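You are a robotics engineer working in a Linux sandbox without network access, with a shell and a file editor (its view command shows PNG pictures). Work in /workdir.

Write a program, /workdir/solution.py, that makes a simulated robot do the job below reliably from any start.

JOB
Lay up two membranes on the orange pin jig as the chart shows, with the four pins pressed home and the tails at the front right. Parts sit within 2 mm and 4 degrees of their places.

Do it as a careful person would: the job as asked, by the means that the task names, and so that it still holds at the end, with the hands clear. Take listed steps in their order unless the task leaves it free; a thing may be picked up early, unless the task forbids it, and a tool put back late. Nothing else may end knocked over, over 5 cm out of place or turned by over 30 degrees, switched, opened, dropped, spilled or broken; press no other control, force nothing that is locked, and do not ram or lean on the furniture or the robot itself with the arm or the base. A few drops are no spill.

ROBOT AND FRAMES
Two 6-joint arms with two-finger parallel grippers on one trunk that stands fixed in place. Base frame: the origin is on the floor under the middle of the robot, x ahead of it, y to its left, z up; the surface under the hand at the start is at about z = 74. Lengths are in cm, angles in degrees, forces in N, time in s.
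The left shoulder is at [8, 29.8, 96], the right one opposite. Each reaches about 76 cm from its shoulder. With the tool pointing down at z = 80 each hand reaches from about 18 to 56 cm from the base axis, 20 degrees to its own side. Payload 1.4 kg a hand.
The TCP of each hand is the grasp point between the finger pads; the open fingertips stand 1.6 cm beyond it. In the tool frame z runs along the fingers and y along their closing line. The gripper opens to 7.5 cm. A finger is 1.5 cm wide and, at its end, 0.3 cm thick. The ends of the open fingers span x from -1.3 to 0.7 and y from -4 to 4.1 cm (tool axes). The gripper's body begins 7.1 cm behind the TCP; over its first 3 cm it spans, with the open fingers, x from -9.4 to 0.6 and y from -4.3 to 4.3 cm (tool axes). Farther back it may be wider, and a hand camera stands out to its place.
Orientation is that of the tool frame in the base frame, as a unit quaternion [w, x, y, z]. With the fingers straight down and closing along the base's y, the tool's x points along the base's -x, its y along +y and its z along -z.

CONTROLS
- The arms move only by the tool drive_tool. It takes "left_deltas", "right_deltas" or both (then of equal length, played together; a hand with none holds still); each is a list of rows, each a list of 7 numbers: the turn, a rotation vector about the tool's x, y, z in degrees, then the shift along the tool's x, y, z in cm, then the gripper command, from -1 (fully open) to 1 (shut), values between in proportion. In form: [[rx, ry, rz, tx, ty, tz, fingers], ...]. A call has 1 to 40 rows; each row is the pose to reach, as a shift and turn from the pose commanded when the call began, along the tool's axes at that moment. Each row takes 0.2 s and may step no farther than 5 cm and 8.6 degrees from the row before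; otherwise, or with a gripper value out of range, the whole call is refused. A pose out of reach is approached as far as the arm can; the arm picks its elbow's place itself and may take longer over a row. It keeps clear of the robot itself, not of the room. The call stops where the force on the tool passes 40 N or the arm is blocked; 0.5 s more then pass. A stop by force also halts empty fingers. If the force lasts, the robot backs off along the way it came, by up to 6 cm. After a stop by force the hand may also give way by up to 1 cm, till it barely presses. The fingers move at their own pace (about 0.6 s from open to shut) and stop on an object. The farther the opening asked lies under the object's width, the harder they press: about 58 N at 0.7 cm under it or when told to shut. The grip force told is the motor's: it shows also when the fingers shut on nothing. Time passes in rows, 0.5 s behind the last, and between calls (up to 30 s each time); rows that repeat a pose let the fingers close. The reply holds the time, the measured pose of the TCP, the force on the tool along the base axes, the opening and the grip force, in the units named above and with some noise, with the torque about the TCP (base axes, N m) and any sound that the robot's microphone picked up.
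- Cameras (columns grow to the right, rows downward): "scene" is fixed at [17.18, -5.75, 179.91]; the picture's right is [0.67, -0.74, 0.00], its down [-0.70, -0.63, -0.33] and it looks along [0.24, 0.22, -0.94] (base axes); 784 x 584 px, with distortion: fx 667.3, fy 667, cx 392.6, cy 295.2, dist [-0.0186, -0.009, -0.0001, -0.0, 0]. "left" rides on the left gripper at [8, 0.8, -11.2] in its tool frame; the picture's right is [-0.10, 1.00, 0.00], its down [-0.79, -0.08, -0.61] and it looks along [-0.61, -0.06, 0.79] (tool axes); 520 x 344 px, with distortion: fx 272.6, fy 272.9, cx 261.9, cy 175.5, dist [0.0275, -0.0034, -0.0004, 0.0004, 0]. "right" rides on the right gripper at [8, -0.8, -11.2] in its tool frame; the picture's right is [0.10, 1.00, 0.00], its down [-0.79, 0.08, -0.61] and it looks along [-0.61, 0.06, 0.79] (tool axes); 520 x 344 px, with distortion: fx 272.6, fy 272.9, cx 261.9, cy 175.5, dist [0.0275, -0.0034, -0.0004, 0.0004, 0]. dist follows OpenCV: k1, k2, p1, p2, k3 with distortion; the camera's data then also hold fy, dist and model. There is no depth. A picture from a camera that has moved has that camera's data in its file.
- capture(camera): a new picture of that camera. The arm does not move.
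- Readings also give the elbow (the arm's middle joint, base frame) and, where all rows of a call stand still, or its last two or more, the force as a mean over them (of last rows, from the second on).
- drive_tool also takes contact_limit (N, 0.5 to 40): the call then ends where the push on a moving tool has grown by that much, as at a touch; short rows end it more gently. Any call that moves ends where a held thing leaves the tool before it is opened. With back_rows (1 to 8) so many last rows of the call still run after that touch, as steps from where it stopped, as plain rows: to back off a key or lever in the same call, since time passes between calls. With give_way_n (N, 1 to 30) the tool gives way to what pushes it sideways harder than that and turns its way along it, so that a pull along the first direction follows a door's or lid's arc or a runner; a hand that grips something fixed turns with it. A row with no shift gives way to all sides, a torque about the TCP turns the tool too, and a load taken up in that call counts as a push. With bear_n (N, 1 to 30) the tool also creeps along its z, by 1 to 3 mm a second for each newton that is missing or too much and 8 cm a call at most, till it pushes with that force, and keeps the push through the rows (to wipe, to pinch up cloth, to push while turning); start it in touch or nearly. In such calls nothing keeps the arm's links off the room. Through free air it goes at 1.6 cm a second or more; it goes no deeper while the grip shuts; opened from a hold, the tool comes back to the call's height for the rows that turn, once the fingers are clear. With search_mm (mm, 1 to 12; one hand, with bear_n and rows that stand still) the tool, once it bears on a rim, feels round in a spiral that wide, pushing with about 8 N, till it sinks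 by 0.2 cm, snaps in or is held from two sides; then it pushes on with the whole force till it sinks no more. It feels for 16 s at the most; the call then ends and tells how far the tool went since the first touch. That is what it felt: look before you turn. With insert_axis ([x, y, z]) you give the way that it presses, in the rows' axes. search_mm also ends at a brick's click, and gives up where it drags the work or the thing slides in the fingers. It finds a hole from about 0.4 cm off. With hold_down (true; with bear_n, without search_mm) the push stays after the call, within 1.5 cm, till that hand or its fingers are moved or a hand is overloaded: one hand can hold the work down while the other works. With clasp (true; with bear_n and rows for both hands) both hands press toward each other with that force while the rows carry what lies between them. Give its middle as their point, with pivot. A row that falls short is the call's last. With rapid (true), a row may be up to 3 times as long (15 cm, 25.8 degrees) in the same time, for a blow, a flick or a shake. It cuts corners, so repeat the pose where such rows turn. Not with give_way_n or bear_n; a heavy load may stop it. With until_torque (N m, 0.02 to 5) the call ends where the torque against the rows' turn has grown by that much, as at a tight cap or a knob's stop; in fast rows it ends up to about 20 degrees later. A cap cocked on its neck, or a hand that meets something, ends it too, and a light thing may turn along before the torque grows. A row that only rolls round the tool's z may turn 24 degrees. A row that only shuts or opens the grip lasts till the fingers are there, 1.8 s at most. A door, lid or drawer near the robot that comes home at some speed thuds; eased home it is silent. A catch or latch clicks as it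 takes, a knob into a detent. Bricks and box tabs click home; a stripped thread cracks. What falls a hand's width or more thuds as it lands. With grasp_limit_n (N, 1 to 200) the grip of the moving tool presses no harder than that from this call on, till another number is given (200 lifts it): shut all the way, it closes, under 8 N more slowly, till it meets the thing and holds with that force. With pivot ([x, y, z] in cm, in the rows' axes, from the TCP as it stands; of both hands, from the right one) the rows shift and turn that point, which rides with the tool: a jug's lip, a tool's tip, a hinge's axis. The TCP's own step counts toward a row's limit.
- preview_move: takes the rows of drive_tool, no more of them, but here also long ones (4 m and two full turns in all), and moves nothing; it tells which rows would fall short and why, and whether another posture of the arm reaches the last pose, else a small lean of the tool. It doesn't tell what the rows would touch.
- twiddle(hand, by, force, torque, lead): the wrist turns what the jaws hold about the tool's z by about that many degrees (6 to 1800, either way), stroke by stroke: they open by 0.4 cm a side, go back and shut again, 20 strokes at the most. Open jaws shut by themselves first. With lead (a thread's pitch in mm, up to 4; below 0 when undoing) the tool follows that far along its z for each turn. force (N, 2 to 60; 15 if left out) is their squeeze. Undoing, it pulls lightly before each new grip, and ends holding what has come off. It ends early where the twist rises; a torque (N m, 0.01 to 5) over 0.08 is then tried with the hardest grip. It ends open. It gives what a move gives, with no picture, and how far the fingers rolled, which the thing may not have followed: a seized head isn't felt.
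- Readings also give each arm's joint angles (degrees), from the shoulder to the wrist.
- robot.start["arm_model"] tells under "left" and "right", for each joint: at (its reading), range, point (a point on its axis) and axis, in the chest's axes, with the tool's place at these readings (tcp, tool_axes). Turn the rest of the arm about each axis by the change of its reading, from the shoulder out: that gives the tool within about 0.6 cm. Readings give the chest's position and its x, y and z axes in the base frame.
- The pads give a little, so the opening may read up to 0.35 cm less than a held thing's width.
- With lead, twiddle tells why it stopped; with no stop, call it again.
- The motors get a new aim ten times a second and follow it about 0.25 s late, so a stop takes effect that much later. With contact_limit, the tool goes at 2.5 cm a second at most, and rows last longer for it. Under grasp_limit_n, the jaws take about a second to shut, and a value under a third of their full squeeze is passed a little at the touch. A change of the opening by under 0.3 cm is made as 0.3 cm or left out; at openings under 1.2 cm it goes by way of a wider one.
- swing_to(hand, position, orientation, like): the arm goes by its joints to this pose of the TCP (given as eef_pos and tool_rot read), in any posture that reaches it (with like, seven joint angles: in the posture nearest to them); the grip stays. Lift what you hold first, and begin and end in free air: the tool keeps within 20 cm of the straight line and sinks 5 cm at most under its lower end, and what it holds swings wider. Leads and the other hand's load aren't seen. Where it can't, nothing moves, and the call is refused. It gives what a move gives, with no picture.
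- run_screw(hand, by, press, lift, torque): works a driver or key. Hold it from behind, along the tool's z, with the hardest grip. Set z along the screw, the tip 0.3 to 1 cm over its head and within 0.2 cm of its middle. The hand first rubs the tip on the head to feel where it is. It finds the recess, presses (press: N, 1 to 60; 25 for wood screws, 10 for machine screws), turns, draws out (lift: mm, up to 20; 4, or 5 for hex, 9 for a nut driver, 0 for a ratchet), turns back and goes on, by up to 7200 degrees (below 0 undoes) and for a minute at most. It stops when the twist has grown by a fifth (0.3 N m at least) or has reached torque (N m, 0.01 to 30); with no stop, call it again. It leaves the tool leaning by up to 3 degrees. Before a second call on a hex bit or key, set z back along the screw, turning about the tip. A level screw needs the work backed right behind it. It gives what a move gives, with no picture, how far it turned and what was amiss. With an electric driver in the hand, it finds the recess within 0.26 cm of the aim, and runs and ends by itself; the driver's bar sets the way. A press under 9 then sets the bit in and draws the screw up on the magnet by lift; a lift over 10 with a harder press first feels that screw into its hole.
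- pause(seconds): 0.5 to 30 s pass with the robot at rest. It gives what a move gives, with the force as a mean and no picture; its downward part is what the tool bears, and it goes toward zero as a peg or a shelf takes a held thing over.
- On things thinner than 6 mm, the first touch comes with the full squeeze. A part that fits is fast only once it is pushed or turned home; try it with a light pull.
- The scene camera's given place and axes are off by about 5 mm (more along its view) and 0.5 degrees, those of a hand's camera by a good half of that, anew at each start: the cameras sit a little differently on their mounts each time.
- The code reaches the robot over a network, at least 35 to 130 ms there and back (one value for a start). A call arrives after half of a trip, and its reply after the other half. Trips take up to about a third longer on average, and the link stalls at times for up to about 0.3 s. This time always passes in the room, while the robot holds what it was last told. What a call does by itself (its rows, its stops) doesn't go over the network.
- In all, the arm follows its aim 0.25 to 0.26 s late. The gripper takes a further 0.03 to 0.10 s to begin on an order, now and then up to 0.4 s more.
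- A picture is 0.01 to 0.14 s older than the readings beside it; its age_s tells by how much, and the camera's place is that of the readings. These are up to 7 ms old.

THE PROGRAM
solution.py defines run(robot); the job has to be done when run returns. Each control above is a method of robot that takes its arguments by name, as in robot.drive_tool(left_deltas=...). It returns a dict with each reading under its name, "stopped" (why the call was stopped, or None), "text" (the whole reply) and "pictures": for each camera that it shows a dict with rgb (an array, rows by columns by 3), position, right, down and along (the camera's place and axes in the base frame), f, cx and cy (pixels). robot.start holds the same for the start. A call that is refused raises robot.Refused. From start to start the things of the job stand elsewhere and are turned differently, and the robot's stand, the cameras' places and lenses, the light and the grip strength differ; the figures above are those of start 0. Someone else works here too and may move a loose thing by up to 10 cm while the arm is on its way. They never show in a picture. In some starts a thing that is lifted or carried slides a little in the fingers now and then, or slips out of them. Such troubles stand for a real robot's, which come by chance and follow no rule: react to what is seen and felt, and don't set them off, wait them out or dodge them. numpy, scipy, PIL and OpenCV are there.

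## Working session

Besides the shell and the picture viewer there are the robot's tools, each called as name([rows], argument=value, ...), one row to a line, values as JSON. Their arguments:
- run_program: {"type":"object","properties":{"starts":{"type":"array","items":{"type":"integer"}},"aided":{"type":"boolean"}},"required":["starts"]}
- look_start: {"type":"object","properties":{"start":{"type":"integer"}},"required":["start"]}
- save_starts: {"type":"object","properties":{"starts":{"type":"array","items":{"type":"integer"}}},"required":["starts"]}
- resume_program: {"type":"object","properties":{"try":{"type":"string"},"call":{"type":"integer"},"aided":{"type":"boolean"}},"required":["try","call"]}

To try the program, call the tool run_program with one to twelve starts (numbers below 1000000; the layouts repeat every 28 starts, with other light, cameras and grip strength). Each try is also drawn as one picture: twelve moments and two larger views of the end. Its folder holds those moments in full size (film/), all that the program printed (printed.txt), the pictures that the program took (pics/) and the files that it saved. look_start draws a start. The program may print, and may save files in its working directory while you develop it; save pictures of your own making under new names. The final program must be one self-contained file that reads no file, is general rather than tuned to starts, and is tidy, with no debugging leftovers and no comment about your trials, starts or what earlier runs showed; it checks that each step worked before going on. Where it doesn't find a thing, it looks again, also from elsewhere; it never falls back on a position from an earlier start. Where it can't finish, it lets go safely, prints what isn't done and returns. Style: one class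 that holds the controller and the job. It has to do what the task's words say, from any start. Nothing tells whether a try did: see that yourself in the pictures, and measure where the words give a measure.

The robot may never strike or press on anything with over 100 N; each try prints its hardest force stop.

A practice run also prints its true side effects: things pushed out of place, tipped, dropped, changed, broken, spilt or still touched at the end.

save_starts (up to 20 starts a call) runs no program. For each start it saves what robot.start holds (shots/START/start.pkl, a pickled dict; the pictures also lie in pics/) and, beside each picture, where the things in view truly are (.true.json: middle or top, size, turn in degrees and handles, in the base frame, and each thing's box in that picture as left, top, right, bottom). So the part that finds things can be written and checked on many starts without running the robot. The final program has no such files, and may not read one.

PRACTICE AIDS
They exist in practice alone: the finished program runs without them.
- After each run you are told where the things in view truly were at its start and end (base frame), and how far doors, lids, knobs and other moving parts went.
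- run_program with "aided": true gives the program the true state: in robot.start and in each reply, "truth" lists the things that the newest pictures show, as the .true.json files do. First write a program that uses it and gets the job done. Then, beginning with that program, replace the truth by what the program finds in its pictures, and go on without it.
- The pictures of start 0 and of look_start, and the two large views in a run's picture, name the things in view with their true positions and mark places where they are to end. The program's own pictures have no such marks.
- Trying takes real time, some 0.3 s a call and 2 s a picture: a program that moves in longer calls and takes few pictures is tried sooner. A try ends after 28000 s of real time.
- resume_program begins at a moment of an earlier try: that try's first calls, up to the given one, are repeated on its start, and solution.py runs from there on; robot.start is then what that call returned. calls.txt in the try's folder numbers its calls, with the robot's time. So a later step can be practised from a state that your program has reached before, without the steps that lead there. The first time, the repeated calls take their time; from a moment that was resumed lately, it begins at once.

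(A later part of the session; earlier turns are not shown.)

```bash
cd /workdir && sed -n 880,1220p p3_job.py
```

```text
            self.measure(hand, part)
        else:
            self.forget(part)
        if not self.holds(hand, "pin"):
            self.note("empty", self.opening(hand))
            self.lost = part.frame if part.kind == "pin" else None
            self.let_go(hand, PIN_GAP)
            return
        foot = part.frame @ shift(plan.socket, 0, -PIN_DEPTH * (part.kind == "block"))
        held = inv(self.tool(hand)) @ foot
        self.note("pin", held[:3, 3], held[:3, 2], self.opening(hand))
        held = shift(held[0, 3], 0, held[2, 3]) @ turn(y=np.degrees(np.arctan2(held[0, 2], held[2, 2])))
        spot = CLEAN_SPOTS[0] @ turn(z=self.pin_heading(hand, self.part("jig").frame @ CLEAN_SPOTS[0], plan.pitch)[1])
        hand.load = SimpleNamespace(kind="pin", frame=held, origin=spot @ inv(held))
        self.rise(hand, 2.5)

    def press_pin(self, hand, bush, pitch):
        """Feel the held pin into a bush and press it till it snaps home."""
        jig, pin = self.part("jig"), hand.load
        heading = self.pin_heading(hand, jig.frame @ bush, pitch)[1]
        spots = np.array(list(itertools.product(np.linspace(-0.5, 0.5, 21), repeat=2)))
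        doubt = spots @ turn(z=heading)[:2, :2] / (0.22, 0.13)      # the jaws centre the pin in one direction only
        chances = 1 / (1 + (doubt ** 2).sum(1)) ** 2

        def over(spot, height):
            return jig.frame @ bush @ level(*spot, height, heading) @ inv(pin.frame)

        def touches():
            return self.state[hand.name + "_force"][2] > 20

        def look():
            if not (hand.load and self.measure(hand, jig)):
                return None
            place = (inv(jig.frame @ bush) @ self.tool(hand) @ pin.frame)[:3, 3]
            if place[2] > 0.15 and touches():       # the pin has slid out of the fingers a little
                pin.frame, place[2] = pin.frame @ shift(z=-place[2]), 0
            return place

        self.travel(hand, over((0, 0), CARRY_Z - PLATE_Z))
        foot = look()
        if foot is None or norm(foot[:2]) > 3:
            return False
        for attempt in range(2 * TRIES):
            spot = spots[chances.argmax()]
            for height in (1.3, 0.5, 0.3, 0.25, 0.2, 0.2)[attempt > 0:]:
                if foot is None or foot[2] < -0.15 or (0.08 < foot[2] < 0.5 and norm(foot[:2] - spot) < 0.1):
                    break
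                self.drive(hand, over(spot, height), step=1.5, wait=1)
                foot = look()
            self.note("over bush", spot, foot)
            for _ in range(2):
                if foot is not None and foot[2] > -0.15 and not touches():
                    self.drive(hand, over(spot, -0.35), step=0.3, wait=1)
                    foot = look()
                    self.note("pecked", foot, self.state[hand.name + "_force"])
            if foot is None:
                return False
            if foot[2] < -0.15 or attempt % 4 == 3:
                self.press(hand, PIN_PUSH, wait=9, search_mm=4 if foot[2] < -0.15 else 7)
                snapped = "snap" in self.state["text"]
                foot = look()
                self.note("pressed", snapped, foot)
                if foot is None or snapped or foot[2] < 0.15 - PIN_DEPTH:
                    return snapped or foot is not None
            chances *= 1 - 0.9 * np.exp(-((spots - foot[:2]) ** 2).sum(1) / 0.13 ** 2)
            self.rise(hand, 1.2 - foot[2])
            foot = look()
        return False

    def bring_pin(self, index):
        """Take a standing pin to a bush; True if it is home there."""
        plan = self.plan_pin(BUSHES[index])
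        if plan is None:
            if not self.nudge_jig(self.nearer_hand(self.part("jig").frame @ BUSHES[index]).shoulder):
                raise RuntimeError("a pin is out of reach")
            return False
        hand = plan.hand
        self.note("pin plan", index, plan.part.kind, hand.name, plan.pitch, plan.socket, round(plan.cost, 1))
        self.take_pin(plan)
        if hand.load and self.press_pin(hand, BUSHES[index], plan.pitch):
            self.pins.append(index)
            self.let_go(hand, PIN_GAP)
            self.lost = None
        elif hand.load:
            self.put_down(hand)
            self.look_at(hand, self.part("jig"))
        return index in self.pins

    def set_pin(self, index):
        """Get a pin home in this bush, wherever it has to be fetched from."""
        for _ in range(3 * TRIES):
            for pin in self.known(*PINS):
                pin.misses += 1
                if pin.misses > 2:
                    self.forget(pin)
                    self.lost = pin.frame
            if self.lost is not None or not (self.sockets or self.known(*PINS)):
                self.look_for_pin()
            elif self.known("fallen"):
                self.move_fallen(self.part("fallen"))
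            elif self.bring_pin(index):
                return
        raise RuntimeError("a pin could not be set")

    # ------------------------------------------------------------ films

    def half(self, index):
        return self.part("jig").frame @ shift(*HALVES[index])

    def waiting(self, kind):
        """The halves on which a film of this kind comes next."""
        return [index for index, count in enumerate(self.laid) if count == LAYERS.index(kind)]

    def plan_lean(self, hand, place, grip):
        """The cost of the best lean of a film, held by `grip`, over a place, and that lean as a pose."""
        best = (np.inf, np.eye(4))
        for cost, roll, pitch in LEANS:
            lean = shift(y=HOLES[0][1]) @ turn(roll, pitch) @ shift(y=-HOLES[0][1])
            cost += 8 * max(0.0, dip(lean @ grip) - 1.3)
            if cost < best[0] and abs((lean @ grip)[2, 1]) < 0.27:
                cost += self.strain(hand, [place @ shift(z=height) @ lean @ grip for height in (1, 3)], FILM_GAP)
                best = min(best, (cost, lean), key=lambda entry: entry[0])
        return best

    def plan_grip(self, hand, film, frame, grips, onward):
        """The easiest of these grips on a film at this pose; `onward` gives the cost of what follows a grip."""
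        best = SimpleNamespace(cost=np.inf, film=film)
        for cost, x, depth, heading, pitch, roll in grips:
            if cost >= best.cost:
                break
            y, width = (TAIL_Y, TAIL_WIDTH) if x > 9 else (0, FILM_WIDTH)
            tool, gap = frame @ shift(y=y) @ grip_pose(x, 0, heading, pitch, roll), width + FILM_PLAY
            cost += self.strain(hand, [shift(z=height) @ tool for height in (-depth, 1.5)], gap)
            if cost >= best.cost or x > EXTENTS[film.kind][1]:
                continue
            rooms = np.minimum(self.room(tool, width, 0.1, film), self.room(tool, gap, 0.1, film) + 0.25)
            grounded, sink = rooms.min() < depth + 0.1, min(depth, *rooms)
            grip = shift(y=y) @ grip_pose(x, -sink, heading, pitch, roll)
            bites = -apply(grip, [(0, side * width / 2, 1.6) for side in (-1, 1)])[:, 2]
            if bites.min() < (-0.2 if grounded else 0.25):
                continue
            hovering = np.minimum(0.3 - bites, rooms - sink - 0.15).max()   # neither under the edge nor on the ground
            cost += grounded + (bites.min() < 0.25) + 20 * np.clip(hovering, 0, 0.3)
            cost += 3 * (self.room(tool, gap, 0.8, film).min() < sink - 0.6)
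            cost += onward(grip) if cost < best.cost else 0
            if cost < best.cost:
                best = SimpleNamespace(cost=cost, film=film, hand=hand, grip=grip, grounded=grounded, y=y, width=width)
                best.text = (x, round(float(sink), 2), heading, pitch, roll, bool(grounded))  # dev
        return best

    def plan_film(self, hand, film, index, frame):
        """The easiest grip with which a hand can take a film from this pose to a half of the jig."""
        far = max(distance(place, hand.shoulder) for place in (frame, self.half(index))) > 70
        plan = self.plan_grip(hand, film, frame, [] if far or self.cover(film, frame) else FILM_GRIPS,
                              lambda grip: self.plan_lean(hand, self.half(index), grip)[0])
        plan.index = index
        return plan

    def cover(self, film, frame):
        """The other film, if any, that hangs over a film at this pose."""
        for other in self.known(*LAYERS):
            points = apply(inv(other.frame) @ frame, FILM_POINTS).T
            if other is not film and (covers("white", points, -0.2) & (points[2] < -0.7)).sum() > 3:
                return other
        return None

    def plan_layer(self, kind):
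        """The plan for the film of this kind that is to be laid next."""
        def plan(film, index):
            frame = self.settled(film, film.frame, 0.4 * film.loose)
            return min((self.plan_film(hand, film, index, frame) for hand in self.hands), key=lambda plan: plan.cost)

        def effort(plan):
            hand = self.hands[int(plan.film.frame[1, 3] < self.half(0)[1, 3])]
            return plan.cost if np.isfinite(plan.cost) else 100 + distance(hand.shoulder, self.half(plan.index))

        if self.lacking(kind) > 0:
            self.look_around(kind)
        choices = [[plan(film, index) for film, index in zip(self.known(kind), order)]
                   for order in itertools.permutations(self.waiting(kind))]
        plans = min(choices, key=lambda plans: sum(map(effort, plans)))
        return min(plans, key=lambda plan: (not plan.film.loose, plan.cost))

    def take_film(self, plan):
        """Grip a film by its long edges.  Where it lies on something, the fingertips slide over that."""
        hand, film = plan.hand, plan.film
        film.misses += 1
        if not self.approach(hand, film, shift(z=0.35 * plan.grounded) @ plan.grip, plan.width + FILM_PLAY):
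            return
        if plan.grounded:
            self.shut_on_ground(hand, plan.width - FILM_STOP, FILM_SQUEEZE)
        else:
            self.drive(hand, width=plan.width - FILM_STOP, wait=3, grasp_limit_n=FILM_SQUEEZE)
        if not self.holds(hand, film.kind):
            self.note("empty grip", self.opening(hand))
            self.let_go(hand, plan.width + FILM_PLAY)
            film.loose = True
            self.look_at(hand, film)
            return
        self.forget(film)
        frame = inv(self.tool(hand)) @ film.frame
        frame = shift(y=-(frame @ shift(inv(frame)[0, 3], plan.y))[1, 3]) @ frame
        hand.load = SimpleNamespace(kind=film.kind, frame=frame, origin=self.tool(hand))
        self.see(hand)

    def thread_film(self, hand, index):
        """Line the held film up over a half and lower its holes onto the pins."""
        jig, film = self.part("jig"), hand.load

        def over(height):
            lean = self.plan_lean(hand, self.half(index), inv(film.frame))[1]
            return self.half(index) @ shift(z=height) @ lean @ inv(film.frame)

        def look():
            if hand.load and self.measure(hand, jig):
                self.note("holes", (apply(inv(self.half(index)) @ self.tool(hand) @ film.frame, np.c_[HOLES, (0, 0)]) - np.c_[HOLES, (0, 0)]).ravel())
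                return holes_off(inv(self.half(index)) @ self.tool(hand) @ film.frame)
            return None

        self.travel(hand, over(CARRY_Z - PLATE_Z + 1))
        for attempt in range(TRIES):
            off = look()
            if off is None or off.aside > 4:
                return False
            if off.aside > 0.15 + 0.02 * attempt or off.lower > 3.1:
                self.drive(hand, over(2.7), step=1.5, wait=1)
                continue
            low = max(0.6, dip(shift(z=-PLATE_Z) @ over(0)) + 0.2)
            for _ in range(2):
                self.drive(hand, over(low), step=0.5, wait=1)
                off = look()
                if off is None:
                    return False
                if off.aside > 0.35 or off.upper < low + 0.3:
                    break
            if off.aside < 0.35 and off.upper < max(1.85, low + 0.3):
                return True
            self.rise(hand, 2.3)
        return False

    def is_laid(self, view, kind, index):
        """Whether the picture shows a film of this kind flat on the pins of a half, rather than perched on them."""
        def off(fit):
            return holes_off(inv(place) @ fit.frame)

        place, model = inv(view.pose) @ self.part("jig").frame @ laid_pose(kind, index), MODELS[kind]
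        flat = track(view, place, model, (3, 3, 2, 0.5, 0.5, 0.5), signed=False)
        fits = [track(view, place @ perch, model, (4, 2, 3, 0.7, 0.7, 0.3), signed=False) for perch in PERCHES]
        fits = [track(view, fit.frame, model, (4, 2, 3, 0.7, 0.7, 0.3), signed=False) for fit in fits if fit]
        perched = best_fit(fit for fit in fits if fit and off(fit).upper > 1.2 and off(fit).lower > -0.4)
        laid = (flat and flat.fit > 0.5 and off(flat).aside < 0.55 and off(flat).upper < 0.9
                and kind_fits(view, flat.frame, kind) and tail_tint(view, flat.frame, kind) > TINTED
                and not (perched and perched.score > flat.score - 25))
        self.note("laid", kind, "fit %.2f" % (flat.fit if flat else 0), flat and (round(flat.score), np.array(list(vars(off(flat)).values())), "%.2f" % tail_tint(view, flat.frame, kind)), perched and round(perched.score), "[]" * (not laid))
        return bool(laid)

    def check_film(self, hand, film):
        """Look at a film that has left the hand.  It joins a stack if it lies flat on the pins."""
        for index in self.waiting(film.kind):
            for _ in range(2 if distance(film.frame, self.half(index)) < 4 else 0):
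                jig, spot = self.part("jig"), self.half(index) @ shift(1.9, -2.5)
                view = self.view_of(hand, spot, wrap(90 - bearing(hand.arm, spot)), 12)
                view = view if self.measure(hand, jig, view) else self.look_at(hand, jig)
                if view and self.is_laid(view, film.kind, index):
                    self.laid[index] += 1
                    self.forget(film)
                    return True
                hand = self.hands[hand is self.hands[0]]
        self.look_at(hand, film)
        return False

    def lay_film(self, kind):
        """Bring one film of this kind onto a half that waits for it."""
        for _ in range(TRIES):
            plan = self.plan_layer(kind)
            for _ in range(TRIES):
                if not self.ease(plan):
                    break
                plan = self.plan_layer(kind)
            if not np.isfinite(plan.cost):
                break
            self.note("film plan", kind, plan.hand.name, plan.index, plan.text, plan.film.loose, round(plan.cost, 1))
            hand = plan.hand
            self.take_film(plan)
            if hand.load:
                self.rise(hand, 2)
            for _ in range(3):
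                if hand.load and self.thread_film(hand, plan.index):
                    self.let_go(hand, 6.6)
                elif hand.load:
                    self.look_at(hand, self.part("jig"))
            self.put_down(hand)
            if any(film.loose and self.check_film(hand, film) for film in self.known(kind)):
                return
        raise RuntimeError(f"a {kind} film could not be laid")

    # ------------------------------------------------------------ the whole job

    def prepare(self):
        """Find everything, and let each hand learn its error from the jig."""
        self.look_around("jig", "block", *LAYERS)
        for green in self.known("green"):
            films = [min(self.known(kind), key=lambda film: distance(film.frame, green.frame)) for kind in LAYERS]
            middle = np.median([(inv(green.frame) @ film.frame)[1, 3] for film in films])
            rest = self.add("rest", green.frame @ shift(y=RIB_PITCH * round(middle / RIB_PITCH)))
            for film in films:
                place = inv(rest.frame) @ film.frame
                film.rib = level(0, RIB_PITCH * round(place[1, 3] / RIB_PITCH), 0, 180 * (place[0, 0] < 0))
                film.rest, film.loose = rest, distance(place, film.rib) > 3
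            self.follow(green)
        for hand in self.hands[::-1]:
            for _ in range(3):
                if self.look_at(hand, self.part("jig")):
                    break
        self.wall = max(self.wall, apply(self.part("jig").frame, footprint("jig"))[:, 0].max() + 2)
        self.front = min(apply(part.frame, footprint(part.kind))[:, 0].min() for part in self.known("block", "rest"))

    def jig_is_turned(self):
        return abs(wrap(yaw_of(self.part("jig").frame) - JIG_YAW)) > 30

    def run(self):
        try:
            self.prepare()
            for index in range(len(BUSHES)):
                self.set_pin(index)
            if self.jig_is_turned():
                self.turn_jig()
            for kind in LAYERS:
                while self.waiting(kind):
                    self.lay_film(kind)
        except (RuntimeError, self.robot.Refused) as trouble:
            print("Not finished:", trouble)
        for hand in self.hands:
            self.put_down(hand)
            self.park(hand)


def run(robot):
    MembraneJob(robot).run()
```

```bash
cd /workdir && cat p1_vision.py
```

```text
"""Lay up two keypad membranes on the pin jig.

Lengths are in cm and angles in degrees.  Poses are 4 x 4 matrices.  A part's own frame lies in
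its top face: x along it toward the tails, y toward the pin holes, z up.
"""
import itertools
from types import SimpleNamespace

import cv2
import numpy as np
from numpy.linalg import inv, norm
from scipy import fft
from scipy.spatial.transform import Rotation

TABLE_Z = 74.0
PLATE_Z = 75.2                          # top of the jig and of the pin block
REST_Z, TROUGH_Z = 76.05, 74.5          # a film on a rib of its rest, and between two ribs
JIG_YAW, JIG_RADIUS = -90.0, 15.7       # tails to the right; the circle that the jig sweeps as it turns
HALVES = ((-1.2, -4.2), (-1.2, 4.2))    # middles of the two lay-ups on the jig
HOLES = ((-7.9, 1.3), (7.9, 1.3))       # pin holes of a film
PATCHES = ((9.6, 12, -2.5, -0.5), (-10.1, -9.3, 0.6, 1.8), (-10.1, -9.3, -2.2, -1),
           (-4.6, -3.4, -3.8, -3.1))    # dark marks on each half: x from, to, y from, to
SOCKETS = (-5.1, -1.7, 1.7, 5.1)        # pin places along the block
LAYERS = ("green", "white", "clear")
PINS = ("pin", "fallen")                # loose pins: standing, lying
PIN_DEPTH = 1.0                         # of a pin in the block, or home in its bush
FILM_WIDTH, TAIL_WIDTH, TAIL_Y = 5.6, 1.8, -1.5
GRIP_WIDTHS = {"pin": [0.8], "block": [4.0], **dict.fromkeys(LAYERS, [FILM_WIDTH, TAIL_WIDTH])}
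EXTENTS = {"jig": (-13, 13, 8.8), "block": (-7, 7, 2), "rest": (-9, 9, 11.8), "pin": (-0.4, 0.4, 0.4),
           "green": (-9, 12.8, 2.8), "white": (-9, 9, 2.8), "clear": (-9, 12.8, 2.8)}   # least x, most x, half width
SOLIDS = {"jig": [(-13, 13, -8.8, 8.8, 0)], "block": [(-7, 7, -2, 2, 0)],      # boxes: x from, to, y from, to, top
          "pin": [(-0.4, 0.4, -0.4, 0.4, 3)], "fallen": [(-1.5, 1.5, -0.4, 0.4, 0.8)],
          "rest": [(-7.5, 7.5, -11.5, 11.5, -1.55)] + [(-6.7, 6.7, y - 1.5, y + 1.5, -0.05) for y in (-9, 0, 9)],
          "white": [(-9, 9, -2.8, 2.8, 0)],
          **dict.fromkeys(("green", "clear"), [(-9, 9, -2.8, 2.8, 0), (9, 12.8, -2.4, -0.6, 0)])}
SEATED_PIN = (-0.4, 0.4, -0.4, 0.4, 2)
RIB_PITCH = 9.0                         # of the films on a rest
OPEN = 7.5
FINGER = np.array([(0.5, 0.87, -1.6), (0.5, 0.25, 1.6), (0.5, 0, 1.6), (-0.72, 0, 1.6), (-3.19, 0, -1.8)])


# ---------------------------------------------------------------- poses

def pose(rotation=None, position=(0, 0, 0)):
    matrix = np.eye(4)
    if rotation is not None:
        matrix[:3, :3] = rotation
    matrix[:3, 3] = position
    return matrix


def shift(x=0.0, y=0.0, z=0.0):
    return pose(None, (x, y, z))


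def turn(x=0.0, y=0.0, z=0.0):
    """The pose turned by this rotation vector."""
    return pose(cv2.Rodrigues(np.radians([x, y, z]))[0])


def level(x, y, z, yaw):
    return shift(x, y, z) @ turn(z=yaw)


def rotation_vector(matrix):
    return Rotation.from_matrix(matrix[:3, :3]).as_rotvec(degrees=True)


def yaw_of(matrix):
    return float(np.degrees(np.arctan2(matrix[1, 0], matrix[0, 0])))


def tilt_of(matrix):
    return float(np.degrees(np.arccos(np.clip(matrix[2, 2], -1, 1))))


def wrap(angle):
    return (angle + 180) % 360 - 180


def apply(matrix, points):
    return np.asarray(points, float) @ matrix[:3, :3].T + matrix[:3, 3]


def upright(matrix):
    """The nearest proper rotation."""
    left, _, right = np.linalg.svd(matrix)
    return left @ right


def footprint(kind, margin=0.0):
    """The corners of a part."""
    low, high, half = np.array(EXTENTS[kind]) + (-margin, margin, margin)
    return np.array([(low, -half, 0), (high, -half, 0), (high, half, 0), (low, half, 0)])


def covers(kind, points, margin=0.0):
    """Whether points (x, y, ... in a part's frame) lie over or under that part."""
    low, high, half = EXTENTS[kind]
    return (points[0] > low - margin) & (points[0] < high + margin) & (abs(points[1]) < half + margin)


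def distance(first, second):
    """How far apart two poses are, seen from above."""
    return float(norm(first[:2, 3] - second[:2, 3]))


def flattened(frame, height=None):
    return level(*frame[:2, 3], frame[2, 3] if height is None else height, yaw_of(frame))


def laid_pose(kind, index):
    """Where a film belongs on a half, in the jig's frame."""
    return shift(*HALVES[index], 0.08 * (LAYERS.index(kind) + 1))


def holes_off(frame):
    """How far the holes of a film at this pose, in the frame of its place, lie beside and above their bushes."""
    holes = np.c_[HOLES, (0, 0)]
    miss = apply(frame, holes) - holes
    return SimpleNamespace(aside=norm(miss[:, :2], axis=1).max(), lower=miss[:, 2].min(), upper=miss[:, 2].max())


def pushed_jig(frame, spot, way):
    """Where the jig comes to lie when a spot of it is pushed along `way`."""
    step = way / 4
    for _ in range(4):
        sideways = frame[:2, :2] @ (-spot[1, 3], spot[0, 3])
        spin = sideways @ step / ((0.9 * JIG_RADIUS) ** 2 + sideways @ sideways)
        frame = shift(*(step - spin * sideways)) @ frame @ turn(z=np.degrees(spin))
    return frame


# ---------------------------------------------------------------- edge models of the parts
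# A model is a table of edge points: x, y, z, the level normal toward the brighter side, and a group.

OUTLINE, DOTS, MARKS, LAID = 0, 1, 2, 3


def circle_edges(x, y, radius, bright, group, count=6):
    angle = (np.arange(count) + 0.5) * 2 * np.pi / count
    out = np.c_[np.cos(angle), np.sin(angle)]
    return np.c_[[x, y] + radius * out, np.zeros(count), -out if bright else out, np.full(count, group)]


def line_edges(start, end, group, step=0.6):
    """An edge that has its brighter side on the left."""
    start, end = np.array(start, float), np.array(end, float)
    length = norm(end - start)
    count = max(2, round(length / step))
    along = (end - start) / length
    points = start + np.outer((np.arange(count) + 0.5) / count, end - start)
    return np.c_[points, np.tile([0, -along[1], along[0], group], (count, 1))]


def box_edges(x0, x1, y0, y1, bright, group, step=0.6):
    corners = [(x0, y0), (x1, y0), (x1, y1), (x0, y1)][::1 if bright else -1]
    return np.vstack([line_edges(corners[i - 1], corners[i], group, step) for i in range(4)])


def dot_edges(x, y, radius, bright):
    return np.vstack([circle_edges(x + 1.9 * i, y + 1.7 * j, radius, bright, DOTS)
                      for i in range(-3, 4) for j in (-1, 0, 1)])


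def film_model(kind):
    sides = [((-8.7, -2.8), (8.3, -2.8)), ((8.7, 2.8), (-8.7, 2.8)), ((-9, 2.5), (-9, -2.5))]
    if kind == "white":
        sides += [((9, -2.3), (9, 2.5))]
    else:
        sides += [((9, -0.4), (9, 2.5)), ((9.2, -2.4), (12.7, -2.4)), ((12.7, -0.6), (9.2, -0.6)),
                  ((12.8, -2.3), (12.8, -0.7))]
    parts = [line_edges(a, b, OUTLINE) for a, b in sides]
    parts += [dot_edges(0, 0, 0.4, False) if kind == "white" else dot_edges(0, 0, 0.27, True)]
    parts += [circle_edges(x, y, 0.6, False, MARKS, 16) for x, y in HOLES]
    return np.vstack(parts)


def jig_model():
    parts = [line_edges((-12.5, -8.8), (12.5, -8.8), OUTLINE), line_edges((12.5, 8.8), (-12.5, 8.8), OUTLINE)]
    for low, high in ((-8.4, -4.4), (-1.3, 4.0), (7.1, 8.4)):
        parts += [line_edges((13, low), (13, high), OUTLINE, 0.4), line_edges((-13, high), (-13, low), OUTLINE, 0.4)]
    for x, y in HALVES:
        parts += [dot_edges(x, y, 0.23, False)]
        parts += [box_edges(x + x0, x + x1, y + y0, y + y1, False, MARKS, 0.35) for x0, x1, y0, y1 in PATCHES]
    return np.vstack(parts)


def block_models(eye):
    """The block as seen from `eye`: each side that faces it may show best at its top or at its foot."""
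    def toward(edges):
        return ((eye[:2] - edges[:, :2]) * edges[:, 3:5]).sum(1) / norm(eye[:2] - edges[:, :2], axis=1)

    top, rims = MODELS["block"], np.vstack([circle_edges(x, 0, 0.45, False, DOTS, 16) for x in SOCKETS])
    end, side = ((toward(top) < 0) & (abs(top[:, axis]) > 0.5) for axis in (3, 4))
    return [np.vstack([top + np.outer(low, (0, 0, TABLE_Z - PLATE_Z, 0, 0, 0)), rims[toward(rims) > 0.3]])
            for low in (0 * end, end, side, end | side)]


def laid_edges(kind, index):
    """The outline and dots of a film that is laid on a half of the jig."""
    model = MODELS[kind][(MODELS[kind][:, 5] != MARKS) & (MODELS[kind][:, 0] < 9.1)]
    return np.c_[apply(laid_pose(kind, index), model[:, :3]), model[:, 3:5], np.full(len(model), LAID)]


MODELS = {"jig": jig_model(), "block": box_edges(-7, 7, -2, 2, True, OUTLINE, 0.35),
          **{kind: film_model(kind) for kind in LAYERS}}


# ---------------------------------------------------------------- pictures

BRIGHTNESS = np.float32([0.2, 0.7, 0.1])
TINTED = 1.13       # the least ratio of two colours in a film's tail


def make_view(picture):
    """A picture with its lens, its camera's pose as read, and its colour gradients."""
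    rgb = np.asarray(picture["rgb"])[..., :3].astype(np.float32)
    smooth = cv2.GaussianBlur(rgb, (0, 0), 0.7)
    grey = smooth @ BRIGHTNESS
    scale = 1 / (8 * (cv2.GaussianBlur(grey, (0, 0), 3)[..., None] + 25))
    axes = np.array([picture["right"], picture["down"], picture["along"]], float).T
    dist = np.zeros(5) if picture.get("dist") is None else np.array(picture["dist"], float)
    return SimpleNamespace(
        rgb=rgb, grey=grey, pose=pose(upright(axes), picture["position"]), dist=dist,
        focal=np.array([picture["f"], picture.get("fy", picture["f"])]),
        centre=np.array([picture["cx"], picture["cy"]]), hidden=np.zeros(grey.shape, np.uint8),
        gradients=(cv2.Sobel(smooth, -1, 1, 0) * scale, cv2.Sobel(smooth, -1, 0, 1) * scale))


def project(view, points):
    """Pixels of points that are given in the camera's frame."""
    depth = np.maximum(points[..., 2], 0.1)
    x, y = np.clip(points[..., 0] / depth, -1.8, 1.8), np.clip(points[..., 1] / depth, -1.8, 1.8)
    k1, k2, p1, p2, _ = view.dist
    r2 = x * x + y * y
    gain = 1 + r2 * (k1 + k2 * r2)
    bent = np.stack([x * gain + 2 * p1 * x * y + p2 * (r2 + 2 * x * x),
                     y * gain + 2 * p2 * x * y + p1 * (r2 + 2 * y * y)], -1)
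    return bent * view.focal + view.centre


def rays(view, pixels):
    """Directions in the camera's frame, with z = 1."""
    lens = np.array([[view.focal[0], 0, view.centre[0]], [0, view.focal[1], view.centre[1]], [0, 0, 1]])
    flat = cv2.undistortPoints(np.asarray(pixels, float).reshape(-1, 1, 2), lens, view.dist)[:, 0]
    return np.c_[flat, np.ones(len(flat))]


def sample(image, pixels):
    pixels = np.asarray(pixels, np.float32)
    grid = pixels if pixels.ndim == 3 else pixels[None]
    values = cv2.remap(image, grid[..., 0], grid[..., 1], cv2.INTER_LINEAR, borderMode=cv2.BORDER_REPLICATE)
    return values if pixels.ndim == 3 else values[0]


def in_sight(view, pixels, margin=2):
    rows, columns = view.grey.shape
    inside = ((pixels >= margin) & (pixels <= (columns - 1 - margin, rows - 1 - margin))).all(-1)
    return inside & (sample(view.hidden, pixels) == 0)


def hide(view, frame, points, margin=3):
    """Mark the outline of these points (of a frame given in the camera's) as hidden."""
    hull = cv2.convexHull(np.round(project(view, apply(frame, points))).astype(np.int32))
    cv2.fillConvexPoly(view.hidden, hull, 255)
    cv2.polylines(view.hidden, [hull], True, 255, 2 * margin + 1)


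def hide_fingers(view, tool, width):
    for side in (-1, 1):
        for piece in (((0.5, 0, 1.6), (0.5, 0.25, 1.6), (-0.6, 0, 1.6), (0.5, 0.85, -1.6), (-9.4, 0, -7.1)),
                      ((0.5, 0, -1.6), (0.5, 0.85, -1.6), (0.5, 2.4, -5), (0.5, 2.7, -6.3), (0.5, 2.4, -9),
                       (-9.4, 0, -7.1))):
            hide(view, tool, [(x, side * (width / 2 + y), z) for x, y, z in piece])
    hide(view, tool, [(0.5, y, z) for y in (-4.5, 4.5) for z in (-6.3, -9.5)])


def plane_pixels(view, plane, half, density):
    """Pixels of a square grid in a plane (given in the camera's frame)."""
    xs, ys = (np.arange(-round(h * density), round(h * density) + 1) / density for h in half)
    x, y = np.meshgrid(xs, ys)
    return project(view, apply(plane, np.dstack([x, y, 0 * x])))


def colours_at(view, frame, points):
    """The colours at those of the points that can be seen."""
    pixels = project(view, apply(frame, points))
    return sample(view.rgb, pixels)[in_sight(view, pixels)] + 5


def edge_matches(view, points, across, reach, signed):
    """For each edge point: its pixel, its normal, and how far along that the picture's edge lies."""
    pixels = project(view, points)
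    steps = project(view, points + 0.05 * across[0]) - pixels
    tangent = project(view, points + 0.05 * across[1]) - pixels
    normal = tangent[:, ::-1] * (1, -1) / (norm(tangent, axis=1)[:, None] + 1e-9)
    per_cm = (steps * normal).sum(1) / 0.05
    normal *= np.sign(per_cm)[:, None]
    span = np.maximum(reach * abs(per_cm), 2.0)
    places = np.linspace(-1, 1, 25)
    line = pixels[:, None] + (span[:, None] * places)[..., None] * normal[:, None]
    right, down = (sample(gradient, line) for gradient in view.gradients)
    change = right * normal[:, :1, None] + down * normal[:, 1:, None]
    rise = np.sqrt((change ** 2).mean(-1)) * np.where(signed[:, None], np.sign(change @ BRIGHTNESS), 1)
    middle, steepest = rise[:, 1:-1], np.sqrt((right ** 2 + down ** 2).mean(-1))[:, 1:-1]
    peak = (middle >= rise[:, :-2]) & (middle > rise[:, 2:]) & (middle > 0.7 * steepest)
    merit = peak * np.sqrt(np.maximum(middle, 0)) * np.exp(-places[1:-1] ** 2)
    best, rows = merit.argmax(1), np.arange(len(points))
    before, at, after = rise[rows, best], rise[rows, best + 1], rise[rows, best + 2]
    fine = (after - before) / np.maximum(2 * (2 * at - before - after), 1e-9)
    offset = (places[best + 1] + np.clip(fine, -0.5, 0.5) * (places[1] - places[0])) * span
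    strength = np.where(peak[rows, best], at, 0)
    return pixels, normal, offset, strength, span


def track(view, frame, model, doubt=(1.5, 1.5, 5, 1, 1, 0.5), signed=True):
    """Fit a model's pose (in the camera's frame) to the edges near it.

    `doubt` tells how far the given pose may be off: three turns, then three shifts.  Unless
    `signed`, either side of an outline or dot may be the brighter one."""
    points, outward, groups = model[:, :3], np.c_[model[:, 3:5], np.zeros(len(model))], model[:, 5]
    sideways = np.cross([0, 0, 1], outward)
    stiffness = np.diag(1 / np.r_[np.radians(doubt[:3]), doubt[3:]] ** 2)
    signed = (groups == MARKS) | (signed & (groups != LAID))
    moved = np.zeros(6)
    for reach in (0.6, 0.4, 0.25, 0.15, 0.15):
        across = (outward @ frame[:3, :3].T, sideways @ frame[:3, :3].T)
        pixels, normal, offset, strength, span = edge_matches(view, apply(frame, points), across, reach, signed)
        seen = in_sight(view, pixels)
        found = seen & (strength > 0.008)
        if found.sum() < 10:
            return None
        inside = apply(frame, points[found])
        pull = normal[found] * view.focal / inside[:, 2:]
        slope = np.c_[pull, -(pull * inside[:, :2]).sum(1) / inside[:, 2]] @ frame[:3, :3]
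        jacobian = np.c_[np.cross(points[found], slope), slope]
        trust = np.clip(strength[found] / 0.03, 0, 1) / 0.5 ** 2
        step, weight = np.zeros(6), trust
        for softness in (0.8, 0.4, 0.25, 0.18):
            miss = offset[found] - jacobian @ step
            weight = trust / (1 + (miss / (softness * span[found])) ** 2) ** 2
            information = jacobian.T @ (weight[:, None] * jacobian)
            step = np.linalg.solve(information + stiffness, jacobian.T @ (weight * offset[found]) - stiffness @ moved)
        moved += step
        frame = frame @ pose(cv2.Rodrigues(step[:3])[0], step[3:])
    hit = found & (abs(offset) < 1.0)
    share = [hit[groups == group].sum() / max(1, seen[groups == group].sum()) for group in (OUTLINE, DOTS, MARKS, LAID)]
    worth = np.where(groups == MARKS, 2, 1)
    return SimpleNamespace(frame=frame, hit=hit, seen=seen, share=share, fit=hit.sum() / seen.sum(), shown=seen.mean(),
                           score=float(worth @ (2.3 * hit - 1.3 * seen)))


def best_fit(fits):
    return max(filter(None, fits), key=lambda fit: fit.score, default=None)


def search(view, planes, kind, model, radius, yaws, count=8, density=4):
    """The best few rough poses of a part in these planes, within `radius` (x, y) of their origins."""
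    half = np.array(radius, float) + norm(model[:, :2], axis=1).max() + 1
    middle = np.round(half * density).astype(int)
    shape = [fft.next_fast_len(2 * n + 1) for n in middle[::-1]]
    low = middle - np.round(np.array(radius) * density).astype(int)
    window = (slice(low[1], 2 * middle[1] - low[1] + 1), slice(low[0], 2 * middle[0] - low[0] + 1))
    waves = np.add.outer(fft.fftfreq(shape[0]) ** 2, fft.fftfreq(shape[1]) ** 2)
    blur = np.exp(-2 * (np.pi * 0.7) ** 2 * waves).astype(np.float32) / len(model)
    templates = []
    for spin in np.exp(1j * np.radians(yaws)):
        places = (model[:, 0] + 1j * model[:, 1]) * spin * density
        template = np.zeros(shape, np.complex64)
        np.add.at(template, (np.round(places.imag).astype(int), np.round(places.real).astype(int)),
                  (model[:, 3] + 1j * model[:, 4]) * spin)
        templates.append(blur * np.conj(fft.fft2(template)))
    results = []
    for plane in planes:
        pixels = plane_pixels(view, plane, middle / density, 2 * density)
        grey = cv2.GaussianBlur(np.log(sample(view.grey, pixels) + 25), (0, 0), 1.2)[::2, ::2]
        field = (cv2.Sobel(grey, -1, 1, 0) + 1j * cv2.Sobel(grey, -1, 0, 1)) / 8
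        field *= in_sight(view, pixels[::2, ::2]) / (abs(field) + 0.03)
        spectrum = fft.fft2(field.astype(np.complex64), shape)
        scores = np.array([fft.ifft2(spectrum * template).real[window] for template in templates])
        for _ in range(2 * count):
            index, row, column = np.unravel_index(scores.argmax(), scores.shape)
            frame = plane @ level(*((low + (column, row) - middle) / density), 0, yaws[index])
            alike, gap = abs(wrap(np.array(yaws) - yaws[index])) < 15, density
            if kind_fits(view, frame, kind):
                results.append((float(scores[index, row, column]), frame))
            else:
                alike, gap = slice(None), 3 * density
            scores[alike, max(0, row - gap):row + gap + 1, max(0, column - gap):column + gap + 1] = -1
    return [frame for _, frame in sorted(results, key=lambda result: -result[0])[:count + len(planes) // 3]]


def kind_fits(view, frame, kind):
    """Whether the colour of a fitted part is that of its kind; glare may whiten much of it."""
    if kind == "block":
        points = [(x, y, 0) for x in np.linspace(-6.4, 6.4, 9) for y in (-1.5, 1.5)]
    elif kind == "jig":
        points = [(x, y, 0) for x in np.linspace(-12, 12, 13) for y in (-8.3, 0, 8)]
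    else:
        points = [(x, y, 0) for x in np.arange(-6.65, 7, 1.9) for y in (-2.45, -0.85, 0.85, 2.45)]
    red, green, blue = colours_at(view, frame, points).T
    if len(red) < 4:
        return False
    if kind == "jig":
        return np.percentile(red / np.maximum(green, blue), 70) > 1.25
    if kind == "block":
        return np.median(green / red) < 1.3 and np.median(red / blue) < 1.35 and np.median(green) > 80
    return (np.percentile(green ** 2 / (red * blue), 70) > 1.45) == (kind == "green")


def tail_tint(view, frame, kind):
    """How green the tail, or how blue the tab, of a film at this pose is; not a number where it can't be seen."""
    if kind == "white":
        return np.inf
    along = (11.7, 12.1, 12.5) if kind == "clear" else (9.5, 10.5, 11.5)
    red, green, blue = colours_at(view, frame, [(x, y, 0) for x in along for y in (-2.2, -1.8, -1.3, -0.8)]).T
    return np.percentile(blue / green if kind == "clear" else green / red, 70) if len(red) > 6 else np.nan


def find(view, kind, near, radius, yaws, model, spread=0, steady=False, decoys=()):
    """The best fit of a part within `radius` of a pose (base frame), or None.

    With a `spread`, planes that are tilted by so many degrees, and higher and lower ones, are tried too.
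    `steady` tells that the pose stems from a picture taken close by, and deserves more trust.
    At `decoys` lie things that only the colour of the tail tells from this film."""
    def mistaken(frame):
        offs = [holes_off(inv(decoy) @ view.pose @ frame) for decoy in decoys]
        return any(off.aside < 0.8 and off.upper < 1 for off in offs) and not tail_tint(view, frame, kind) > TINTED

    expected = inv(view.pose) @ near
    planes = [expected @ shift(z=1.4 * up) @ turn(spread * x, spread * y)
              for x, y, up in itertools.product((0, -1, 1) if spread else (0,), repeat=3)]
    lean, height = (spread, 1.5) if spread else (1.5, 0.3 if steady else 0.6)
    doubt, fits = (lean, lean, 8, 2, 2, height), []
    for frame in search(view, planes, kind, model, radius, yaws) + [expected]:
        for edges in block_models(inv(frame)[:3, 3]) if kind == "block" else [model]:
            fit = track(view, frame, edges, doubt)
            fit = track(view, fit.frame, edges, doubt) if fit and fit.fit > 0.3 else None
            if fit and kind_fits(view, fit.frame, kind) and not mistaken(fit.frame):
                moved = inv(expected) @ fit.frame
                aside = norm(moved[:2, 3])
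                fit.score -= (tilt_of(moved) / lean) ** 2 + (moved[2, 3] / height) ** 2 + 8 * (moved[0, 0] < 0)
                fit.score -= 4 * min(aside, 3) + 14 * steady * min(aside / 0.45, 1) ** 2
                fits += [fit] if tilt_of(moved) < 8 + 2 * spread else []
    return best_fit(fits)


def find_fingers(view, width):
    """The tool's pose in the camera's frame, as the open fingers' outlines show it; or None."""
    tips, edges = apply(view.tool, (0, 0, 1.6)), []
    for side in (-1, 1):
        corners = apply(view.tool, FINGER * (1, side, 1) + (0, side * width / 2, 0))
        for start, end, count in zip(corners, corners[1:], (12, 3, 6, 10)):
            along = end[:2] / end[2] - start[:2] / start[2]
            across = np.r_[side * along[::-1] * (1, -1) / norm(along), OUTLINE]
            points = start - tips + np.outer((np.arange(count) + 0.5) / count, end - start)
            edges.append(np.c_[points, np.tile(across, (count, 1))])
    fits = [track(view, shift(*tips) @ shift(x, y), np.vstack(edges), (0.3, 0.3, 0.5, 0.5, 0.5, 0.6), signed=False)
            for x in (0, -0.35, 0.35) for y in (0, -0.25, 0.25)]
    fit = best_fit(fits)
    return shift(*(fit.frame[:3, 3] - tips)) @ view.tool if fit and fit.fit > 0.7 else None


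def unlike_ground(view):
    """For each pixel, from 0 to 1, how unlike the green table or orange jig around it is; thin lines don't count."""
    red, green, blue = np.moveaxis(np.log(cv2.GaussianBlur(view.rgb, (0, 0), 0.5) + 10), 2, 0)

    def rise(values, ground, usual):
        weight = np.float32(ground & (view.hidden == 0))
        total, count = (cv2.GaussianBlur(image, (0, 0), 16) for image in (weight * (values - usual), weight))
        return values - usual - total / (count + 0.001)

    jig, table = red - green > 0.4, red - green < -0.1
    unlike_table = np.maximum(rise(red, table, 4.0) / 0.7, rise(red - green, table, -0.4) / 0.18)
    unlike_jig = np.minimum(rise(blue - red, jig, -1.1) / 0.23, 2.5 + 5 * rise(green, jig, 4.0))
    unlike = np.clip(np.minimum(unlike_jig, unlike_table), 0, 1)
    return cv2.morphologyEx(unlike, cv2.MORPH_OPEN, cv2.getStructuringElement(cv2.MORPH_ELLIPSE, (5, 5)))


def pin_scores(view, inner, outer, middles, axis):
    """How well pins at these middles, pointing along `axis`, fill the map `inner` and spare the map `outer`."""
    ray = middles - view.pose[:3, 3]
    ray /= norm(ray, axis=1)[:, None]
    side = np.cross(axis, ray)
    side /= norm(side, axis=1)[:, None] + 1e-9
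    onward = np.cross(ray, side)
    heels = middles - 1.5 * axis - 0.4 * abs(ray @ axis)[:, None] * onward

    def mean(image, start, places):
        along, across, beyond = np.array(places).T[..., None, None]
        pixels = project(view, apply(inv(view.pose), start + along * axis + across * side + beyond * onward))
        return np.where(in_sight(view, pixels), sample(image, pixels), 0.3).mean(0)

    body = mean(inner, middles, [(along, across, 0) for along in (-1.4, -0.8, -0.1, 0.6) for across in (-0.3, 0, 0.3)]
                + [(1, 0, 0), (1.2, 0, 0), (1.4, 0, 0)])
    flanks = [mean(outer, middles, [(along, 0.58 * sign, 0) for along in (-1.4, -0.7, 0, 0.7)] + [(1.4, 0.4 * sign, 0)])
              for sign in (-1, 1)]
    ends = mean(outer, heels, [(0, 0, -0.15), (0, 0, -0.35)]) + mean(outer, middles, [(1.5, 0, 0.2), (1.5, 0, 0.4)])
    return body - 0.6 * np.maximum(*flanks) - 0.25 * ends


def find_pins(view, spots, clutter):
    """The likeliest standing pin and fallen pin on a grid of spots: for each, how well it shows and its pose.

    A pin's frame lies on the ground under its middle; a fallen pin points along x.  `clutter` masks
    marks in the picture that are not to count against a pin beside them."""
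    unlike = unlike_ground(view)
    inner, outer = (np.where(clutter, np.minimum(unlike, most), unlike) for most in (0.7, 0.2))
    fine = np.array(list(itertools.product(np.arange(-6, 7) / 20, np.arange(-6, 7) / 20, (0,))))

    def best(spots, yaws, height):
        axes = [turn(z=yaw)[:3, 0] for yaw in yaws] if len(yaws) > 1 else [np.array([0, 0, 1])]
        scores = np.array([pin_scores(view, inner, outer, spots + (0, 0, height), axis) for axis in axes])
        which, where = np.unravel_index(scores.argmax(), scores.shape)
        return scores.max(), level(*spots[where], yaws[which])

    found = {}
    for kind, height, yaws, turns in (("pin", 1.5, [0], [0]),
                                      ("fallen", 0.4, range(0, 360, 12), np.r_[-8:9:2, 172:189:2])):
        pixels = project(view, apply(inv(view.pose), spots + (0, 0, 1.4 * height)))
        values = (sample(inner, pixels) * in_sight(view, pixels)).ravel()
        likely = np.argsort(-values)[:np.clip((values > 0.4).sum(), 1, 8000)]
        rough = best(spots.reshape(-1, 3)[likely], yaws, height)[1]
        found[kind] = best(rough[:3, 3] + fine, yaw_of(rough) + np.array(turns), height)
    score, frame = found["pin"]     # its foot mirrors the ground, so that it seems a little farther off than it is
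    found["pin"] = score, shift(*(0.2 * (view.pose - frame)[:2, 3] / distance(view.pose, frame))) @ frame
    return found
```

```bash
cd /workdir && cat p2_arm.py; cat mkfinal.py; cat stress_t.py; cat mkt.sh; cat chk.py
```

```text
# ---------------------------------------------------------------- the arms

DOWN = turn(y=180)      # fingers straight down, the camera toward -x


def arm_geometry(model, chest):
    """Link lengths and joint ranges of one arm, from its model."""
    used = [0, 1, 3, 4, 5, 6]
    base, shoulder, elbow, wrist, _, roll = np.array(model["point"], float)[used]
    axes, reading = np.array(model["axis"], float)[used], np.array(model["at"], float)[used]
    tool = pose(upright(np.array(model["tool_axes"], float).T), model["tcp"])
    side = np.array(model["point"], float)[5]
    centre = roll + axes[5] * ((side - roll) @ axes[5])
    upper, fore = elbow - shoulder, wrist - elbow
    bend = np.degrees(np.arccos(upper @ fore / norm(upper) / norm(fore)))
    return SimpleNamespace(
        base=np.r_[base[:2], shoulder[2]] + chest, sign=np.sign(axes[0][2]), shoulder=norm((shoulder - base)[:2]),
        upper=norm(upper), fore=norm(fore), kink=reading[2] - bend, drop=norm(centre - wrist),
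        centre=apply(inv(tool), centre), ranges=np.array(model["range"], float)[used])


def wrist_pose(heading, pitch, sideways, roll):
    return turn(z=heading) @ turn(y=-pitch) @ turn(x=sideways) @ DOWN @ turn(z=roll)


def wrist_angles(arm, tool):
    """The angles that `wrist_pose` takes for this tool pose."""
    centre = apply(tool, arm.centre) - arm.base
    heading = np.degrees(np.arctan2(centre[1], centre[0]))
    local = turn(z=-heading) @ tool
    pitch, sideways = np.degrees([np.arctan2(local[0, 2], -local[2, 2]), np.arcsin(np.clip(local[1, 2], -1, 1))])
    return np.array([heading, pitch, sideways, yaw_of(wrist_pose(0, pitch, sideways, 0).T @ local)])


def joints_for(arm, tool):
    """Joint angles for a tool pose, and the slack to the nearest limit: degrees, or 3.5 a cm of reach."""
    centre = apply(tool, arm.centre) - arm.base
    heading, pitch, sideways, roll = wrist_angles(arm, tool)
    pitch = np.radians(pitch)
    out = norm(centre[:2]) - arm.shoulder - arm.drop * np.sin(pitch)
    up = centre[2] + arm.drop * np.cos(pitch)
    cosine = (out ** 2 + up ** 2 - arm.upper ** 2 - arm.fore ** 2) / (2 * arm.upper * arm.fore)
    bend = np.arccos(np.clip(cosine, -1, 1))
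    lean = np.degrees(np.arctan2(out, up) - np.arctan2(arm.fore * np.sin(bend), arm.upper + arm.fore * np.cos(bend)))
    elbow = np.degrees(bend) + arm.kink
    angles = np.array([arm.sign * heading, lean, elbow, 180 - lean - elbow - np.degrees(pitch),
                       90 - arm.sign * sideways, arm.sign * roll])
    stretch = 3.5 * (arm.upper + arm.fore - 0.2 - np.hypot(out, up))
    return angles, min(stretch, (angles - arm.ranges[:, 0]).min(), (arm.ranges[:, 1] - angles).min())


def poses_between(arm, start, end, step):
    """Tool poses along a straight line, turning the way that the wrist allows."""
    first, last = wrist_angles(arm, start), wrist_angles(arm, end)
    swing = abs(last - first) @ (0, 1, 1, 0) + abs((last - first) @ (1, 0, 0, -1))
    count = max(1, int(np.ceil(max(norm(end[:3, 3] - start[:3, 3]) / step, swing / 7))))
    return [pose(wrist_pose(*(first + share * (last - first)))[:3, :3], (start + share * (end - start))[:3, 3])
            for share in np.arange(1, count + 1) / count]


def bearing(arm, frame):
    """The direction from the shoulder to a pose, measured in that pose's frame."""
    out = frame[:2, 3] - arm.base[:2]
    return np.degrees(np.arctan2(out[1], out[0])) - yaw_of(frame)


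def grip_pose(x, z, heading, pitch=0.0, roll=0.0):
    """A tool pose whose fingertips stand at (x, 0, z) of a part.

    The camera looks along `heading`; a positive `pitch` points the fingers that way too, and
    `roll` leans the tool about the part's x."""
    return shift(x, 0, z) @ turn(x=roll) @ turn(z=heading) @ turn(y=-pitch) @ DOWN @ shift(z=-1.6)


def dip(tool):
    """How far the fingertips reach under z = 0, at the opening that holds a film."""
    return -apply(tool, [(x, y, 1.6) for x in (-0.7, 0.5) for y in (-3, 3)])[:, 2].min()


def digging(tool, way):
    """How far the fingers point along the level direction `way`; pushed so, they tend to dig into the table."""
    return max(0.0, tool[:2, 2] @ way / norm(way))


def finger_points(width):
    """Points all over the lower ends of both fingers."""
    sections = ((1.6, 0.72, 0.25), (0.8, 1.3, 0.4), (-0.6, 2.3, 0.7))       # z, how far back, how thick
    return np.array([(x, side * (width / 2 + y), z) for z, back, thick in sections
                     for x in (0.5, -back / 3, -back) for y in (0, thick) for side in (-1, 1)])


def body_points():
    """Points along the edges that come lowest when a hand with a narrow opening leans far over."""
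    edges = ((-4, 1.8, -1), (-6, 2.2, -2.4), (-8, 3, -3.9), (-9.4, 4.3, -4.9), (8, 2.5, -9), (10.4, 2.5, -10.5))
    return np.array([(x, y, z) for x, half, z in edges for y in np.linspace(-half, half, 5)])


def hand_points(width):
    """The outermost points of a hand: fingertips, finger slides and camera."""
    half = width / 2
    return np.array([(x, side * y, z) for side in (-1, 1) for x, y, z in (
        (0, half + 0.3, 1.6), (0.5, half + 2.7, -6.3), (-9.4, max(half + 2.7, 4.3), -7.1), (10.4, 2.5, -10.5))])
import re
text=''.join(open(f).read() for f in ('p1_vision.py','p2_arm.py','p3_job.py'))
lines=[l for l in text.split('\n') if not re.match(r'\s*self\.note\(',l) and not l.endswith('# dev')]
open('final.py','w').write('\n'.join(lines))
print(len(lines),'lines; long:',[i+1 for i,l in enumerate(lines) if len(l)>120])

# ---- practice only: drop films beside their ribs, and put them back; films of earlier layers are put aside first
def _trial(self):
    rng=np.random.default_rng(int(abs(self.robot.start['left_eef_pos'][0]*100))+@SEED@)
    self.prepare()
    def planned(film):
        frame=self.settled(film,film.frame,0.4*film.loose)
        return min((self.plan_film(h,film,i,frame) for h in self.hands for i in (0,1)),key=lambda p:p.cost)
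    for rest in self.known('rest'):
        films={f.kind:f for f in self.films_on(rest)}
        if len(films)<3: continue
        plan=planned(films['green'])
        if plan.cost>8: continue
        hand=plan.hand; self.take_film(plan)
        if hand.load:
            self.rise(hand,2); hand.load.origin=shift(z=0.3)@self.half(plan.index)@inv(hand.load.frame); self.put_down(hand)
        film=films['white']; plan=planned(film); kind='white'
        if plan.cost>8: continue
        hand=plan.hand
        y,yc=((inv(rest.frame)@f.frame)[1,3] for f in (film,films['clear'])); s=np.sign(yc-y)
        self.take_film(plan)
        if not hand.load: continue
        self.rise(hand,3)
        way=rest.frame[:2,:2]@(rng.uniform(-1,1),s*rng.uniform(1.5,3.5))
        self.drive(hand,shift(*way)@self.tool(hand),wait=1)
        self.note('dropped',kind,way,y,yc)
        self.let_go(hand,7.2); film=self.known(kind)[-1]
        self.look_at(hand,film)
        for _ in range(6):
            loose=[f for f in self.known(kind) if f.loose and distance(f.frame,rest.frame)<20]
            if not loose: self.note('RESULT lost'); break
            film=loose[-1]; plan=planned(film)
            self.note('state',kind,(inv(rest.frame)@film.frame)[:3,3],'%.0f'%tilt_of(film.frame),'%.1f'%plan.cost,getattr(plan,'text',''))
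            if not self.ease(plan): break
        self.note('RESULT','%.1f'%plan.cost)
MembraneJob.run=_trial
cd /workdir; sh mk.sh; sed "s/@SEED@/$1/; s/@N@/$2/" stress_t.py >> solution.py; python3 -c "import solution"
"""python3 chk.py RUN : judge the end state of aided runs from the log's last truth, and list events"""
import sys,glob,re,numpy as np
for f in sorted(glob.glob('/workdir/runs/%03d_start*'%int(sys.argv[1])),key=lambda f:int(f.split('start')[1])):
    L=open(f+'/out.txt').read().split('\n'); ev=[]; n=0
    for l in L:
        w=l.split()
        if len(w)<2: continue
        if w[0].isdigit(): n=int(w[0])
        if w[1] in('slipped','empty','slide','dropped','lying','examine'): ev.append('%s:%s'%(w[0],w[1]+('-'+w[2] if w[1] in('slipped','dropped','examine') else '')))
        elif w[1]=='ease': ev.append('%s:ease-%s'%(w[0],w[2]))
        elif w[1]=='measure' and w[2]=='failed': ev.append(w[0]+':mf')
        elif w[1]=='pressed' and w[2]=='False': ev.append(w[0]+':nosnap')
        elif w[1]=='laid' and ('[]' in l): ev.append(w[0]+':notlaid')
        elif w[0]=='#' and 'out of reach' in l: ev.append(w[1]+':oor')
        elif w[0]=='#' and 'force' in l and 'bears' not in l: ev.append(w[1]+':FORCE')
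        elif l.startswith(('Not','Trace')): ev.append(l[:60])
    print(f.split('/')[-1],n,L[-2],'pecks',sum(' pecked' in l for l in L),'plans',sum(' film plan' in l for l in L),' '.join(ev[:30]))
```

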